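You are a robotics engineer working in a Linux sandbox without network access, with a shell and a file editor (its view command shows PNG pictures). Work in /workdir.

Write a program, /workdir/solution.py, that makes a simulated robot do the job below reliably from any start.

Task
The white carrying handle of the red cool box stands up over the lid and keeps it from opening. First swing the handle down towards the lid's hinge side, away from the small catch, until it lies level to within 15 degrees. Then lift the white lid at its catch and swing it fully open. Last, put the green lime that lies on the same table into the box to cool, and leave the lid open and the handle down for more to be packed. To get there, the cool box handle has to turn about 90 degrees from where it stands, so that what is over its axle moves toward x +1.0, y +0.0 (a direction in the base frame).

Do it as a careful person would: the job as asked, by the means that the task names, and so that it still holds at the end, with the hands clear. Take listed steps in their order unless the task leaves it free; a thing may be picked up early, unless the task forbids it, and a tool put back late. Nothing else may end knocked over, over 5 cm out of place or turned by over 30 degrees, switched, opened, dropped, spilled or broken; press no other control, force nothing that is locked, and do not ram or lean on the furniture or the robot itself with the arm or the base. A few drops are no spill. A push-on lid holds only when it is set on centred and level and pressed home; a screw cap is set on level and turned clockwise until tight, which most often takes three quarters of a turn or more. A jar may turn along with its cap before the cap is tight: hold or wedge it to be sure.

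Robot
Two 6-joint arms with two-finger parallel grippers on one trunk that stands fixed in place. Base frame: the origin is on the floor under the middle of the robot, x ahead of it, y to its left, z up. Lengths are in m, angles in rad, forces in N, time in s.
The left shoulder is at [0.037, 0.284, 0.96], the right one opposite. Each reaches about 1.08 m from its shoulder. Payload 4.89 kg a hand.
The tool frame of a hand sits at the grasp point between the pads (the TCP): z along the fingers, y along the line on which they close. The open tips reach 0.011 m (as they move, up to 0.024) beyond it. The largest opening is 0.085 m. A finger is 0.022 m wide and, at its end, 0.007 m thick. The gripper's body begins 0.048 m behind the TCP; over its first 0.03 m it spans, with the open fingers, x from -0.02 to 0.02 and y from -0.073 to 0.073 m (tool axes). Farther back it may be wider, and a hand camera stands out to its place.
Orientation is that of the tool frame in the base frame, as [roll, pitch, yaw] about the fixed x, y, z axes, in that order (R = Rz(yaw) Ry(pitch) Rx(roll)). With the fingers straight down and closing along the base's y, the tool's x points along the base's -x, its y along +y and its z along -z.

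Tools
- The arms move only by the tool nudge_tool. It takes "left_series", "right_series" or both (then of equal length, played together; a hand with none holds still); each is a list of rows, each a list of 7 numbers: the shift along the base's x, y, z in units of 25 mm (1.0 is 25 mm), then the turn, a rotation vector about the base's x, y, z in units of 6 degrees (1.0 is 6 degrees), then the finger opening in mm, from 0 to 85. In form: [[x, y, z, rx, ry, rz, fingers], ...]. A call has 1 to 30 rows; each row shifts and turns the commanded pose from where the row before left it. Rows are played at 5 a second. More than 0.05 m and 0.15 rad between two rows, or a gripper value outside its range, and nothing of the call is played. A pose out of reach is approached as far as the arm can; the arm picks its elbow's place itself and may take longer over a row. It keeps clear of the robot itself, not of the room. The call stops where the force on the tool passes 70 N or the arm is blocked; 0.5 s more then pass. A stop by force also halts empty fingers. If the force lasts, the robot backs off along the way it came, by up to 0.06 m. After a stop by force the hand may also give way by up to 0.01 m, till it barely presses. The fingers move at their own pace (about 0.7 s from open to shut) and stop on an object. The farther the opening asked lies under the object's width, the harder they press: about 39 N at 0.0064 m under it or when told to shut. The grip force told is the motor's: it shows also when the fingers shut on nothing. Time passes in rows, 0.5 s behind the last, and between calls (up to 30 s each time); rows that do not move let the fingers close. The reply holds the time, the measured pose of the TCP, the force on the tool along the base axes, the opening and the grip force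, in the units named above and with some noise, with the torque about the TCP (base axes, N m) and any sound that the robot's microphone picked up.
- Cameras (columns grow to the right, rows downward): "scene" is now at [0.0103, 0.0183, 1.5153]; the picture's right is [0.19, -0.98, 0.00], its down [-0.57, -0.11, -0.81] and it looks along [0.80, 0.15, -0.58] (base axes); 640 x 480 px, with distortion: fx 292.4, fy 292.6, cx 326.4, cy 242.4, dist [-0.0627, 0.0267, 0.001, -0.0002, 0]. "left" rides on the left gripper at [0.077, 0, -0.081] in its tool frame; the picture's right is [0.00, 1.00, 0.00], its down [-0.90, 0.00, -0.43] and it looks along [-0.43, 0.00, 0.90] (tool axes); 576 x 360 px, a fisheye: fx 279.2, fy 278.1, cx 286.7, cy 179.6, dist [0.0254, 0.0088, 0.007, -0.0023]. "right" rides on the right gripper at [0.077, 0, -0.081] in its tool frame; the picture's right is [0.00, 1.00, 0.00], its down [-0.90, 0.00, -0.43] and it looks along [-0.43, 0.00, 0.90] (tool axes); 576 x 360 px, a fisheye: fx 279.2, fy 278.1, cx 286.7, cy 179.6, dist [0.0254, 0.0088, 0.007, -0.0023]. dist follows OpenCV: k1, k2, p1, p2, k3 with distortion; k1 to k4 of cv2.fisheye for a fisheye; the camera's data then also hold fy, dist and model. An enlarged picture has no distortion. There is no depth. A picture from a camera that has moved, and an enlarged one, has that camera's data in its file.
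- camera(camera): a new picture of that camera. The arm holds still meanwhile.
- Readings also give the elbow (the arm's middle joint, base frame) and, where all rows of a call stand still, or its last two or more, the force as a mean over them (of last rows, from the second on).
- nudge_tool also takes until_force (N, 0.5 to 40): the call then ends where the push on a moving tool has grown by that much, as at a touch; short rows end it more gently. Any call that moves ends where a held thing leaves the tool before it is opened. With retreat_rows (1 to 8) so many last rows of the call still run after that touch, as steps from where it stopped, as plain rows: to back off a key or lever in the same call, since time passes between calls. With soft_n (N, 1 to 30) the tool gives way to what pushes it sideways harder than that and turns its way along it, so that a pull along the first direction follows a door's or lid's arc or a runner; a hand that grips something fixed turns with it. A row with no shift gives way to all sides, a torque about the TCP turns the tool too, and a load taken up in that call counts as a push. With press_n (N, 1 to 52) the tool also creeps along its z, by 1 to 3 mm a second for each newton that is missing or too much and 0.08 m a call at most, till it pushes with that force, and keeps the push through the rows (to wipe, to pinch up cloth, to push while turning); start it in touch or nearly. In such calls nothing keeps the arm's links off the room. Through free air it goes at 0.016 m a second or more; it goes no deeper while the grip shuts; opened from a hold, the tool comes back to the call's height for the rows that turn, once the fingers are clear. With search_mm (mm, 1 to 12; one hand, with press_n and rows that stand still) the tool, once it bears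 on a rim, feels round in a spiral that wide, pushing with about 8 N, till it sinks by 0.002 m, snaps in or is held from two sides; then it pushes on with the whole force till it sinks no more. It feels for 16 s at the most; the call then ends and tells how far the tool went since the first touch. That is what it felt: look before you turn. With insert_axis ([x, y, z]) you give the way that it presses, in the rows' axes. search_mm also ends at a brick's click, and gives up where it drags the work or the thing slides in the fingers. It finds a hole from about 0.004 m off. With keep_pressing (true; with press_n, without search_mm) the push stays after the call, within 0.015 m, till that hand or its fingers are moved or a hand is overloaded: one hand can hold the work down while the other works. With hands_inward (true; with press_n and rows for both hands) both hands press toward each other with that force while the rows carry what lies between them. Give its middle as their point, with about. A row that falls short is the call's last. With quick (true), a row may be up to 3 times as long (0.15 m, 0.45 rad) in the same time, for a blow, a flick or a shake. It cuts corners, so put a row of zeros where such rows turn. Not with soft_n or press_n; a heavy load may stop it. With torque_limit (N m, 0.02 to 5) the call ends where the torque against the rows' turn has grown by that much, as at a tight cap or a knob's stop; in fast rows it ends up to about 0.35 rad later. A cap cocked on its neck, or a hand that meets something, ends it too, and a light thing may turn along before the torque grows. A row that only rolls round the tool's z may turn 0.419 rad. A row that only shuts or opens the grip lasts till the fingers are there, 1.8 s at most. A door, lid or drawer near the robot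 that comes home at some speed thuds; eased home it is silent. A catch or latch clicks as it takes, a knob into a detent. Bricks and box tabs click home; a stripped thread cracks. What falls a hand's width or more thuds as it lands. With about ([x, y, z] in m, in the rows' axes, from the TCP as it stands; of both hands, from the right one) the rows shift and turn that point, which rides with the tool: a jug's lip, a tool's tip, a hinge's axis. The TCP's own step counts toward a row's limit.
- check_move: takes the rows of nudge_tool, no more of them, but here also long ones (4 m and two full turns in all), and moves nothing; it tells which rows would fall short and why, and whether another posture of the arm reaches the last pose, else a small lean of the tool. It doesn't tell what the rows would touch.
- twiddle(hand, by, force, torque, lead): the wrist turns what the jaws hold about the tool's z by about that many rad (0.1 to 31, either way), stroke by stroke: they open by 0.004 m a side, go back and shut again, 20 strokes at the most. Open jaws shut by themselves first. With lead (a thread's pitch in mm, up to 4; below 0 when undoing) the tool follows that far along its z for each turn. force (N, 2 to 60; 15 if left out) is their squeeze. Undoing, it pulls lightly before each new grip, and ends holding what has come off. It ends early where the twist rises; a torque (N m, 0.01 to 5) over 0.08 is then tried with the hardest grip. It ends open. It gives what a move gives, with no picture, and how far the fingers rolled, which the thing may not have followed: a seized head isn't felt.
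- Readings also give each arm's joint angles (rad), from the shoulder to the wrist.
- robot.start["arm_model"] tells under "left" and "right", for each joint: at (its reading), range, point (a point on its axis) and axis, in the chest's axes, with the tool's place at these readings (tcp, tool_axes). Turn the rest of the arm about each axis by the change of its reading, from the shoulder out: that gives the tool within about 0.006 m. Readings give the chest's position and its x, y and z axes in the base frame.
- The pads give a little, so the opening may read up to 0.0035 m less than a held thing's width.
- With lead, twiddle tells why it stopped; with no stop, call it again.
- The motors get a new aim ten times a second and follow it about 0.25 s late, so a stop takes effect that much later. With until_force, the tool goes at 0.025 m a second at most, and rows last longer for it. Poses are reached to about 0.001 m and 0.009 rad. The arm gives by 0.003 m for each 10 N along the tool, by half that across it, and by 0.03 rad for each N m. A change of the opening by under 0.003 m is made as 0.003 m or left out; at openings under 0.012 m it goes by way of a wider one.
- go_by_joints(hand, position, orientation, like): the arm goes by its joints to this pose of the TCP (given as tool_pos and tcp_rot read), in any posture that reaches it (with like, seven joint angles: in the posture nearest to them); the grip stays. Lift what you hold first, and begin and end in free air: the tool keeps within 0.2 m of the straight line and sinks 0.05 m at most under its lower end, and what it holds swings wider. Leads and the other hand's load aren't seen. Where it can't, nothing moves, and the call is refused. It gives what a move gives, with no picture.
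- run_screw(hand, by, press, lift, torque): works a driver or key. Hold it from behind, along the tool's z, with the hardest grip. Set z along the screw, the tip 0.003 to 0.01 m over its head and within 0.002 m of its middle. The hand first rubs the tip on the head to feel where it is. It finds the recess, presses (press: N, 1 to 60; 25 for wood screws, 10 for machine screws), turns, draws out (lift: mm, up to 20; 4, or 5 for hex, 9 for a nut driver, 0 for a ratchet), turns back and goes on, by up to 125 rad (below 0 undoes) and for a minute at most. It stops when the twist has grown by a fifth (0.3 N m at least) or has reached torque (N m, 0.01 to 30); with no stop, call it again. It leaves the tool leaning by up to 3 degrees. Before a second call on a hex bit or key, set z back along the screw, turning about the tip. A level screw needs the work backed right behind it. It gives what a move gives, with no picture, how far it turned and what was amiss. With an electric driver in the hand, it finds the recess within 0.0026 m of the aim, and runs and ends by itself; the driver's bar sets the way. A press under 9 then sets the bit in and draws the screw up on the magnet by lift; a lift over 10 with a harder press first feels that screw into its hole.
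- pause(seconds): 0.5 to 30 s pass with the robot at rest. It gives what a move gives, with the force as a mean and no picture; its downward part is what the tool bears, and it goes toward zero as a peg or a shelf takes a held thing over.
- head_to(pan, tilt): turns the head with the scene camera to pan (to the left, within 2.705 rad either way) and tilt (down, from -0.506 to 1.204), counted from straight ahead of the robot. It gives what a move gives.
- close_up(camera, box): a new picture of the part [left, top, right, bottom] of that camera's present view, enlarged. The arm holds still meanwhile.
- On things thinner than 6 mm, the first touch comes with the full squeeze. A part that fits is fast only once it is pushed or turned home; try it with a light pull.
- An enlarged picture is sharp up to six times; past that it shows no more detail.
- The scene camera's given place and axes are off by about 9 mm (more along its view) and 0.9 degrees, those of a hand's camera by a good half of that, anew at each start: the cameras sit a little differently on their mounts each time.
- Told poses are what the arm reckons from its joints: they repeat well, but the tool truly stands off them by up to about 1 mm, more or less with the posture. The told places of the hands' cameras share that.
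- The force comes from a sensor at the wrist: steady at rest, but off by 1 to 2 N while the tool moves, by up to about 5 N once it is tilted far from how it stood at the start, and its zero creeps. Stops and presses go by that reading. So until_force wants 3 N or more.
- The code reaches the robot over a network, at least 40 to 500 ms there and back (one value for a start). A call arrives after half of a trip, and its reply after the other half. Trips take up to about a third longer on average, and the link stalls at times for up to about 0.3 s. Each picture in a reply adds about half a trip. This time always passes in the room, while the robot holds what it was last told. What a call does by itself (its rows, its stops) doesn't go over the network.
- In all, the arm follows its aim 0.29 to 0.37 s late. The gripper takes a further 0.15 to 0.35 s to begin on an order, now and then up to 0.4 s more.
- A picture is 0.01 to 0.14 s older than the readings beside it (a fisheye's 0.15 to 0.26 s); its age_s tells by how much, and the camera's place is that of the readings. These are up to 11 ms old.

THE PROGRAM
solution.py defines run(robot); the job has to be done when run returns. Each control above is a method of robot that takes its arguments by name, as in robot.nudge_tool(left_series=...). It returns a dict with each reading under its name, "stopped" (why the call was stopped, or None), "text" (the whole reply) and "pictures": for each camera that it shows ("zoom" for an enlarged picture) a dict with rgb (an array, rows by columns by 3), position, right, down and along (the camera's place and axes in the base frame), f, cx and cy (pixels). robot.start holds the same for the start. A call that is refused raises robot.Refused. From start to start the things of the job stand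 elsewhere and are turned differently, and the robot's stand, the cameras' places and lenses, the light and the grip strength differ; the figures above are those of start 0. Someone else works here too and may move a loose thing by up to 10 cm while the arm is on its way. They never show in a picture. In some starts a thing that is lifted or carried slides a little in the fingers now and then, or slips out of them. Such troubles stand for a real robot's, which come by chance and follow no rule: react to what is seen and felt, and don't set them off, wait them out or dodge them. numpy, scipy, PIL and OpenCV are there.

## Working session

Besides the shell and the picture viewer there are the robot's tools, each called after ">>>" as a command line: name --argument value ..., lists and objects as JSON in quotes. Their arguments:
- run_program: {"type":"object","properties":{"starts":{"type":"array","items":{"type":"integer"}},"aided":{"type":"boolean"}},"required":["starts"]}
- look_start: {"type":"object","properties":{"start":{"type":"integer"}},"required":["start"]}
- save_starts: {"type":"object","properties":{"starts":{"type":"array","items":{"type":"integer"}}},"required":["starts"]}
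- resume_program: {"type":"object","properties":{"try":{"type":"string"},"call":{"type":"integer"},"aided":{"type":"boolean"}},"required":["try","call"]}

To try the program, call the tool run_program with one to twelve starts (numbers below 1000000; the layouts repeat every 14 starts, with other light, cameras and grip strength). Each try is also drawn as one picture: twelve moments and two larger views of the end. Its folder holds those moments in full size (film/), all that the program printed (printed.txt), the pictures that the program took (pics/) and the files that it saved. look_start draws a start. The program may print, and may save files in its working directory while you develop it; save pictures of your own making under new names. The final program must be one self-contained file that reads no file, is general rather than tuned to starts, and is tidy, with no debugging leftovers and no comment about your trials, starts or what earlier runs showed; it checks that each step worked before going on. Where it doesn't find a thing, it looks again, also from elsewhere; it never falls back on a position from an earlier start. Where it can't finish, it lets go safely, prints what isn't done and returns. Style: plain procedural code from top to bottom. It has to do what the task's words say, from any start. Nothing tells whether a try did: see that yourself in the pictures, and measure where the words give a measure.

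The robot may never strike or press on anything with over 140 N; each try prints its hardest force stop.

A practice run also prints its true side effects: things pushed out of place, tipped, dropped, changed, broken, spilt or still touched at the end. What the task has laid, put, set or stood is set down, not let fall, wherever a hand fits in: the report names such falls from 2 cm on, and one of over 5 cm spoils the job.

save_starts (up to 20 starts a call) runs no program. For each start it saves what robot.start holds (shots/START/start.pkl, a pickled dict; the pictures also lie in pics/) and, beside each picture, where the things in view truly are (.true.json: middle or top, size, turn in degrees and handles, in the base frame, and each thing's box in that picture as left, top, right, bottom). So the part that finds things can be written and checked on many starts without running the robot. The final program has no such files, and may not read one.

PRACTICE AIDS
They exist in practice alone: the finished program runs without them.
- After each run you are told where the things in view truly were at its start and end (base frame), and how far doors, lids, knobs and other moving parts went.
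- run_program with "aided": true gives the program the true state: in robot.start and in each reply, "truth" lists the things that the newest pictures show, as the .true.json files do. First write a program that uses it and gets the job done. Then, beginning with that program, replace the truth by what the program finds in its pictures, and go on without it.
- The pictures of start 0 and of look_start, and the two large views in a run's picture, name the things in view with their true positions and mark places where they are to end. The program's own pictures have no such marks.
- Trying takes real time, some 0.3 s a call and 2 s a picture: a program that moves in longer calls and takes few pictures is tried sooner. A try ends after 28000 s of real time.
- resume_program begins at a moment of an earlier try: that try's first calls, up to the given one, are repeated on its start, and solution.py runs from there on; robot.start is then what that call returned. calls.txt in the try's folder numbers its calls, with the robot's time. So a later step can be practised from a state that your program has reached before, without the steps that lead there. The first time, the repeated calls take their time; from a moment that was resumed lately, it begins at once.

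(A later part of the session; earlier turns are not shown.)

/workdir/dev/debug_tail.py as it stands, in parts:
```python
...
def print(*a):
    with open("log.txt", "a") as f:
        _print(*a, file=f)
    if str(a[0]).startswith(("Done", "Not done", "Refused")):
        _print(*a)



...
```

```bash
cd /workdir; ls runs | tail -15; grep -nE "leant|blocked|look_at|box_moved|see_lime|fit_box|guess" runs/021_start33/log.txt | cut -c1-330 | sed -n 18,60p
```

```text
019_start110
019_start32
020_start109
021_start28
021_start29
021_start30
021_start31
021_start33
021_start34
021_start35
021_start36
021_start37
021_start38
021_start40
021_start46
38:look_at -> left    (0.1s)
39:fit_box -> 0.674074074074074 err(mm, box axes) [ 1.1 -2.   0.2] yaw -0.12 deg, sd [0.3 0.3 0.5]   (0.1s)
44:fit_box -> 0.9078947368421053 err(mm, box axes) [ 1.3 -2.3  0.2] yaw -0.42 deg, sd [0.9 1.1 0.5]   (0.2s)
45:box_moved -> False  ((0.9078947368421053), ([ 0.0002, -0.0003, -0.001 ]), ([0.0009, 0.0011, 0.0014])) {'cool box handle': -96.0, 'cool box lid': -0.0} (0.2s)
58:guess_box -> True err(mm, box axes) [ 2.1 -1.9 -0.4] yaw -0.08 deg, sd [50.  50.   0.5]   (0.3s)
59:fit_box -> 0.9478458049886621 err(mm, box axes) [ 1.2 -2.5 -0.4] yaw -0.22 deg, sd [0.5 0.8 0.5]   (0.2s)
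61:look_at -> left    (0.0s)
62:fit_box -> 1.0 err(mm, box axes) [ 1.8 -1.7 -0.3] yaw -0.20 deg, sd [0.4 0.6 0.4]   (0.1s)
64:look_at -> left    (0.1s)
65:fit_box -> 1.0 err(mm, box axes) [ 1.7 -2.1 -0.2] yaw -0.14 deg, sd [0.3 0.4 0.4]   (0.1s)
68:look_at -> left    (0.1s)
69:fit_box -> 0.7122302158273381 err(mm, box axes) [ 1.5 -2.   0. ] yaw -0.21 deg, sd [0.3 0.3 0.4]   (0.1s)
72:see_lime -> (array([ 0.5624, -0.1471,  0.7735]), np.float64(-2.3545288603569423)) err(mm) [-3.6 -3.1  0.5] heading 7 [((-2.09), ([ 0.563, -0.147,  0.774]), ([0.052, 0.062]), (0.96)), ((-2.39), ([ 0.562, -0.147,  0.774]), ([0.046, 0.055]), (0.49))]  (0.0s)
74:see_lime -> (array([ 0.5665, -0.1449,  0.7735]), np.float64(-2.60758454905905)) err(mm) [ 0.5 -0.9  0.5] heading -7 [((-2.88), ([ 0.566, -0.145,  0.774]), ([0.053, 0.06 ]), (0.69)), ((-2.8), ([ 0.567, -0.145,  0.774]), ([0.051, 0.059]), (0.57)), ((-2.82), ([ 0.566, -0.145,  0.774]), ([0.049, 0.057]), (0.36))]  (0.0s)
76:see_lime -> (array([ 0.5664, -0.1449,  0.7735]), np.float64(-2.576913203092706)) err(mm) [ 0.4 -0.9  0.5] heading -6 [((-2.98), ([ 0.566, -0.145,  0.774]), ([0.052, 0.06 ]), (0.65)), ((-2.86), ([ 0.566, -0.145,  0.774]), ([0.051, 0.059]), (0.54)), ((-2.85), ([ 0.566, -0.144,  0.774]), ([0.049, 0.056]), (0.35))]  (0.0s)
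78:see_lime -> (array([ 0.5674, -0.1447,  0.7735]), np.float64(-2.5992171270341964)) err(mm) [ 1.4 -0.7  0.5] heading -7 [((-3.29), ([ 0.567, -0.145,  0.774]), ([0.051, 0.058]), (0.49)), ((-3.12), ([ 0.567, -0.145,  0.774]), ([0.05 , 0.057]), (0.43)), ((-2.94), ([ 0.568, -0.145,  0.774]), ([0.049, 0.056]), (0.38))]  (0.0s)
79:   t 210.5 left rows 4 {'until_force': 8} pos [0.5562, -0.1636, 0.84] F [-0.1, 0.4, -0.2] w 0.0852 g 0.2 stopped in row 2 (left hand): the arm was blocked (forearm on something outside); the comm ['the left forearm leant on something, up to 81 N', 'hardest press of base, trunk or arm so far: 80 N']
82:see_lime -> (array([ 0.5667, -0.1447,  0.7735]), np.float64(-2.5669515499900255)) err(mm) [ 0.7 -0.7  0.5] heading -5 [((-3.01), ([ 0.567, -0.145,  0.774]), ([0.052, 0.06 ]), (0.64)), ((-2.93), ([ 0.567, -0.145,  0.774]), ([0.051, 0.058]), (0.52)), ((-2.81), ([ 0.567, -0.145,  0.774]), ([0.049, 0.057]), (0.42))]  (0.0s)
84:see_lime -> (array([ 0.5672, -0.1448,  0.7735]), np.float64(-2.5550982001170626)) err(mm) [ 1.2 -0.8  0.5] heading -4 [((-3.19), ([ 0.567, -0.145,  0.774]), ([0.051, 0.058]), (0.54)), ((-3.01), ([ 0.567, -0.145,  0.774]), ([0.05 , 0.057]), (0.49)), ((-2.91), ([ 0.567, -0.145,  0.774]), ([0.049, 0.056]), (0.37))]  (0.0s)
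85:   t 221.7 left rows 3 {'until_force': 8} pos [0.5596, -0.1565, 0.8304] F [-0.5, 0.1, -0.2] w 0.0852 g 0.1 stopped in row 2 (left hand): the arm was blocked (forearm on something outside); the comm ['the left forearm leant on something, up to 80 N', 'hardest press of base, trunk or arm so far: 80 N']
86:   t 223.4 left rows 5  pos [0.5449, -0.1636, 0.9078] F [-0.3, 0.3, -0.5] w 0.0852 g 0.0  ['the left forearm leant on something, up to 48 N', 'hardest press of base, trunk or arm so far: 80 N']
88:see_lime -> (array([ 0.5669, -0.145 ,  0.7735]), np.float64(-2.5881549930048884)) err(mm) [ 0.9 -1.   0.5] heading -6 [((-2.95), ([ 0.567, -0.145,  0.774]), ([0.053, 0.06 ]), (0.68)), ((-2.83), ([ 0.567, -0.145,  0.774]), ([0.052, 0.058]), (0.6)), ((-2.78), ([ 0.567, -0.145,  0.774]), ([0.05 , 0.057]), (0.42))]  (0.0s)
90:see_lime -> (array([ 0.5673, -0.1449,  0.7735]), np.float64(-2.549744117522909)) err(mm) [ 1.3 -0.9  0.5] heading -4 [((-3.14), ([ 0.567, -0.145,  0.774]), ([0.051, 0.058]), (0.58)), ((-3.0), ([ 0.567, -0.145,  0.774]), ([0.05 , 0.057]), (0.48)), ((-2.92), ([ 0.567, -0.145,  0.774]), ([0.048, 0.056]), (0.33))]  (0.0s)
91:   t 233.9 left rows 4 {'until_force': 8} pos [0.5575, -0.1647, 0.8347] F [0.3, 0.1, -0.1] w 0.0852 g 0.1 stopped in row 3 (left hand): the arm was blocked (forearm on something outside); the comm ['the left forearm leant on something, up to 80 N', 'hardest press of base, trunk or arm so far: 80 N']
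94:see_lime -> (array([ 0.5665, -0.1449,  0.7735]), np.float64(-2.5915477937751485)) err(mm) [ 0.5 -0.9  0.5] heading -6 [((-3.04), ([ 0.567, -0.145,  0.774]), ([0.052, 0.06 ]), (0.64)), ((-2.91), ([ 0.566, -0.145,  0.774]), ([0.051, 0.059]), (0.56)), ((-2.79), ([ 0.566, -0.145,  0.774]), ([0.05 , 0.057]), (0.46))]  (0.0s)
96:see_lime -> (array([ 0.5674, -0.1448,  0.7735]), np.float64(-2.544287018123716)) err(mm) [ 1.4 -0.8  0.5] heading -4 [((-3.19), ([ 0.567, -0.145,  0.774]), ([0.051, 0.058]), (0.56)), ((-3.07), ([ 0.567, -0.145,  0.774]), ([0.05 , 0.057]), (0.46)), ((-2.91), ([ 0.568, -0.144,  0.774]), ([0.049, 0.056]), (0.39))]  (0.0s)
97:   t 246.2 left rows 4 {'until_force': 8} pos [0.5583, -0.1634, 0.8321] F [0.0, -0.1, -0.3] w 0.0852 g 0.0 stopped in row 3 (left hand): the arm was blocked (forearm on something outside); the comm ['the left forearm leant on something, up to 79 N', 'hardest press of base, trunk or arm so far: 80 N']
100:see_lime -> (array([ 0.5665, -0.1448,  0.7735]), np.float64(-2.588657569325437)) err(mm) [ 0.5 -0.8  0.5] heading -6 [((-2.94), ([ 0.566, -0.145,  0.774]), ([0.053, 0.06 ]), (0.71)), ((-2.9), ([ 0.567, -0.145,  0.774]), ([0.051, 0.059]), (0.52)), ((-2.87), ([ 0.566, -0.145,  0.774]), ([0.049, 0.057]), (0.35))]  (0.0s)
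102:see_lime -> (array([ 0.5673, -0.1447,  0.7735]), np.float64(-2.567603628831196)) err(mm) [ 1.3 -0.7  0.5] heading -5 [((-3.2), ([ 0.567, -0.145,  0.774]), ([0.051, 0.058]), (0.57)), ((-3.04), ([ 0.567, -0.145,  0.774]), ([0.05 , 0.057]), (0.49)), ((-2.87), ([ 0.568, -0.144,  0.774]), ([0.049, 0.055]), (0.43))]  (0.0s)
103:   t 257.8 left rows 4 {'until_force': 8} pos [0.5614, -0.1557, 0.8234] F [-0.1, 0.6, -2.0] w 0.0852 g 0.0 stopped in row 3 (left hand): the arm was blocked (forearm on something outside); the comm ['the left forearm leant on something, up to 78 N', 'hardest press of base, trunk or arm so far: 80 N']
104:   t 259.4 left rows 4  pos [0.5462, -0.1634, 0.9016] F [-0.2, 0.4, -0.4] w 0.0852 g 0.1  ['the left forearm leant on something, up to 42 N', 'hardest press of base, trunk or arm so far: 80 N']
106:see_lime -> (array([ 0.5666, -0.1451,  0.7735]), np.float64(-2.600444712006826)) err(mm) [ 0.6 -1.1  0.5] heading -7 [((-2.96), ([ 0.567, -0.145,  0.774]), ([0.053, 0.06 ]), (0.69)), ((-2.86), ([ 0.567, -0.145,  0.774]), ([0.051, 0.059]), (0.57)), ((-2.79), ([ 0.567, -0.145,  0.774]), ([0.05 , 0.057]), (0.44))]  (0.0s)
108:see_lime -> (array([ 0.5674, -0.1448,  0.7735]), np.float64(-2.5258157723487575)) err(mm) [ 1.4 -0.8  0.5] heading -3 [((-3.23), ([ 0.567, -0.145,  0.774]), ([0.051, 0.058]), (0.55)), ((-3.07), ([ 0.567, -0.145,  0.774]), ([0.05 , 0.057]), (0.48)), ((-2.86), ([ 0.567, -0.145,  0.774]), ([0.049, 0.056]), (0.44))]  (0.0s)
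109:   t 269.9 left rows 4 {'until_force': 8} pos [0.5592, -0.1639, 0.8295] F [0.1, 0.3, 0.0] w 0.0852 g 0.0 stopped in row 3 (left hand): the arm was blocked (forearm on something outside); the comm ['the left forearm leant on something, up to 80 N', 'hardest press of base, trunk or arm so far: 80 N']
112:see_lime -> (array([ 0.5666, -0.145 ,  0.7735]), np.float64(-2.594469255013724)) err(mm) [ 0.6 -1.   0.5] heading -7 [((-2.87), ([ 0.567, -0.145,  0.774]), ([0.053, 0.06 ]), (0.73)), ((-2.78), ([ 0.567, -0.145,  0.774]), ([0.052, 0.059]), (0.62)), ((-2.76), ([ 0.567, -0.145,  0.774]), ([0.049, 0.057]), (0.41))]  (0.0s)
114:see_lime -> (array([ 0.5677, -0.1449,  0.7735]), np.float64(-2.547854295521939)) err(mm) [ 1.7 -0.9  0.5] heading -4 [((-3.2), ([ 0.568, -0.145,  0.774]), ([0.051, 0.059]), (0.55)), ((-3.04), ([ 0.568, -0.145,  0.774]), ([0.05 , 0.057]), (0.48)), ((-2.89), ([ 0.568, -0.144,  0.774]), ([0.049, 0.056]), (0.41))]  (0.0s)
115:   t 282.3 left rows 4 {'until_force': 8} pos [0.5593, -0.1629, 0.8267] F [-0.4, 0.3, -0.1] w 0.0852 g 0.0 stopped in row 3 (left hand): the arm was blocked (forearm on something outside); the comm ['the left forearm leant on something, up to 80 N', 'hardest press of base, trunk or arm so far: 80 N']
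118:see_lime -> (array([ 0.5663, -0.1449,  0.7735]), np.float64(-2.5740137438629014)) err(mm) [ 0.3 -0.9  0.5] heading -5 [((-2.92), ([ 0.566, -0.145,  0.774]), ([0.052, 0.06 ]), (0.68)), ((-2.82), ([ 0.566, -0.145,  0.774]), ([0.051, 0.059]), (0.56)), ((-2.76), ([ 0.566, -0.145,  0.774]), ([0.05 , 0.057]), (0.41))]  (0.0s)
120:see_lime -> (array([ 0.5673, -0.1448,  0.7735]), np.float64(-2.5419011978883166)) err(mm) [ 1.3 -0.8  0.5] heading -4 [((-3.15), ([ 0.567, -0.145,  0.774]), ([0.051, 0.058]), (0.58)), ((-3.01), ([ 0.567, -0.145,  0.774]), ([0.05 , 0.057]), (0.49)), ((-2.89), ([ 0.567, -0.144,  0.774]), ([0.049, 0.056]), (0.38))]  (0.0s)
121:   t 294.6 left rows 3 {'until_force': 8} pos [0.5589, -0.1623, 0.8248] F [-0.2, 0.6, -0.3] w 0.0852 g 0.1 stopped in row 3 (left hand): the arm was blocked (forearm on something outside); the comm ['the left forearm leant on something, up to 79 N', 'hardest press of base, trunk or arm so far: 80 N']
124:see_lime -> (array([ 0.5669, -0.1448,  0.7735]), np.float64(-2.59418258678914)) err(mm) [ 0.9 -0.8  0.5] heading -7 [((-2.99), ([ 0.567, -0.145,  0.774]), ([0.053, 0.06 ]), (0.68)), ((-2.88), ([ 0.567, -0.145,  0.774]), ([0.051, 0.058]), (0.57)), ((-2.8), ([ 0.567, -0.145,  0.774]), ([0.05 , 0.057]), (0.45))]  (0.0s)
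126:see_lime -> (array([ 0.5672, -0.1447,  0.7735]), np.float64(-2.5682990324732637)) err(mm) [ 1.2 -0.7  0.5] heading -5 [((-3.21), ([ 0.567, -0.145,  0.774]), ([0.051, 0.058]), (0.54)), ((-3.08), ([ 0.567, -0.145,  0.774]), ([0.05 , 0.057]), (0.45)), ((-2.91), ([ 0.567, -0.144,  0.774]), ([0.049, 0.056]), (0.39))]  (0.0s)
127:   t 307.3 left rows 3 {'until_force': 8} pos [0.5595, -0.1626, 0.8219] F [-0.3, 0.2, 0.0] w 0.0852 g 0.0 stopped in row 3 (left hand): the arm was blocked (forearm on something outside); the comm ['the left forearm leant on something, up to 80 N', 'hardest press of base, trunk or arm so far: 80 N']
```

```bash
cd /workdir; grep -h "^box_moved" runs/019_*/log.txt runs/020_*/log.txt runs/021_*/log.txt | sed -E "s/\{.*//" | python3 -c "
import sys,re
import numpy as np
for l in sys.stdin:
    v=[float(x) for x in re.findall(r'-?\d+\.\d*(?:e-?\d+)?',l)]
    if len(v)>=7:
        ch=np.abs(v[1:4]); d=np.array(v[4:7])
        print(l.split()[2], 'share %.2f'%v[0], 'ratio %.2f'%np.max(ch/(0.005+3*d)), 'change', (ch*1000).round(1), 'doubt', (d*1000).round(1))
" | sort -k3 -n | awk 'NR<=22'; echo; grep -h "^box_moved" runs/019_*/log.txt runs/020_*/log.txt runs/021_*/log.txt | sed -E "s/\{.*//" | python3 -c "
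import sys,re
import numpy as np
for l in sys.stdin:
    v=[float(x) for x in re.findall(r'-?\d+\.\d*(?:e-?\d+)?',l)]
    if len(v)>=7:
        ch=np.abs(v[1:4]); d=np.array(v[4:7])
        print(l.split()[2], 'share %.2f'%v[0], 'ratio %.2f'%np.max(ch/(0.005+3*d)), 'change', (ch*1000).round(1), 'doubt', (d*1000).round(1))
" | sort -k5 -n -r | awk 'NR<=14'
```

```text
False share 0.74 ratio 0.10 change [0.3 0.3 0.9] doubt [0.7 0.9 1.4]
False share 0.75 ratio 0.15 change [0.4 0.4 1.4] doubt [0.7 0.8 1.4]
False share 0.76 ratio 0.07 change [0.5 0.1 0.5] doubt [0.6 0.8 1.2]
False share 0.76 ratio 0.07 change [0.5 0.1 0.6] doubt [0.6 0.7 1.2]
False share 0.76 ratio 0.08 change [0.1 0.2 0.7] doubt [0.7 0.8 1.3]
False share 0.76 ratio 0.09 change [0.1 0.1 0.8] doubt [0.6 0.8 1.2]
True share 0.76 ratio 4.17 change [29.6 20.2 17.5] doubt [0.7 0.8 1.3]
False share 0.87 ratio 0.07 change [0.  0.5 0.2] doubt [0.6 0.7 0.8]
False share 0.91 ratio 0.11 change [0.2 0.3 1. ] doubt [0.9 1.1 1.4]
False share 0.92 ratio 0.05 change [0.4 0.4 0.3] doubt [1.  1.  1.4]
False share 0.92 ratio 0.06 change [0.4 0.5 0.3] doubt [0.8 1.  1.3]
False share 0.92 ratio 0.07 change [0.3 0.6 0.4] doubt [0.9 1.  1.3]
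False share 0.92 ratio 0.11 change [0.3 0.9 0.3] doubt [0.9 1.1 1.2]
True share 0.92 ratio 6.00 change [39.8 49.8  1.1] doubt [0.9 1.1 1.3]
False share 0.93 ratio 0.04 change [0.1 0.  0.3] doubt [0.6 0.9 1.1]
False share 0.93 ratio 0.04 change [0.2 0.3 0. ] doubt [0.5 0.6 0.8]
False share 0.93 ratio 0.05 change [0.1 0.3 0.4] doubt [0.7 0.8 1. ]
False share 0.93 ratio 0.05 change [0.4 0.1 0.4] doubt [0.8 1.  1.1]
False share 0.93 ratio 0.14 change [0.8 1.1 0.8] doubt [1.  1.  1.4]
False share 0.93 ratio 0.21 change [0.9 0.5 1.9] doubt [0.9 1.1 1.3]
False share 0.94 ratio 0.01 change [0.1 0.  0.1] doubt [0.7 0.8 0.9]
False share 0.94 ratio 0.04 change [0.3 0.2 0.3] doubt [0.8 0.9 1. ]

True share 0.92 ratio 6.00 change [39.8 49.8  1.1] doubt [0.9 1.1 1.3]
True share 0.76 ratio 4.17 change [29.6 20.2 17.5] doubt [0.7 0.8 1.3]
True share 0.94 ratio 1.64 change [12.1  0.4  0.1] doubt [0.8 1.  1.3]
False share 0.95 ratio 0.21 change [0.1 1.8 0.1] doubt [0.6 1.2 0.8]
False share 0.93 ratio 0.21 change [0.9 0.5 1.9] doubt [0.9 1.1 1.3]
False share 0.99 ratio 0.16 change [0.2 1.3 0.3] doubt [0.6 1.  0.8]
False share 0.99 ratio 0.15 change [1.  0.9 0. ] doubt [0.6 0.8 0.8]
False share 0.97 ratio 0.15 change [0.8 1.3 0.3] doubt [0.9 1.2 1.3]
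False share 0.96 ratio 0.15 change [0.1 1.2 0. ] doubt [0.5 1.  0.7]
False share 0.75 ratio 0.15 change [0.4 0.4 1.4] doubt [0.7 0.8 1.4]
False share 0.98 ratio 0.14 change [0.5 1.  0.3] doubt [0.5 0.8 0.7]
False share 0.97 ratio 0.14 change [0.4 1.2 0.3] doubt [0.8 1.2 1.2]
False share 0.94 ratio 0.14 change [1.2 0.4 0.4] doubt [1.1 1.1 1.5]
False share 0.93 ratio 0.14 change [0.8 1.1 0.8] doubt [1.  1.  1.4]grep: runs/020_*/log.txt: No such file or directory
grep: runs/020_*/log.txt: No such file or directory
```

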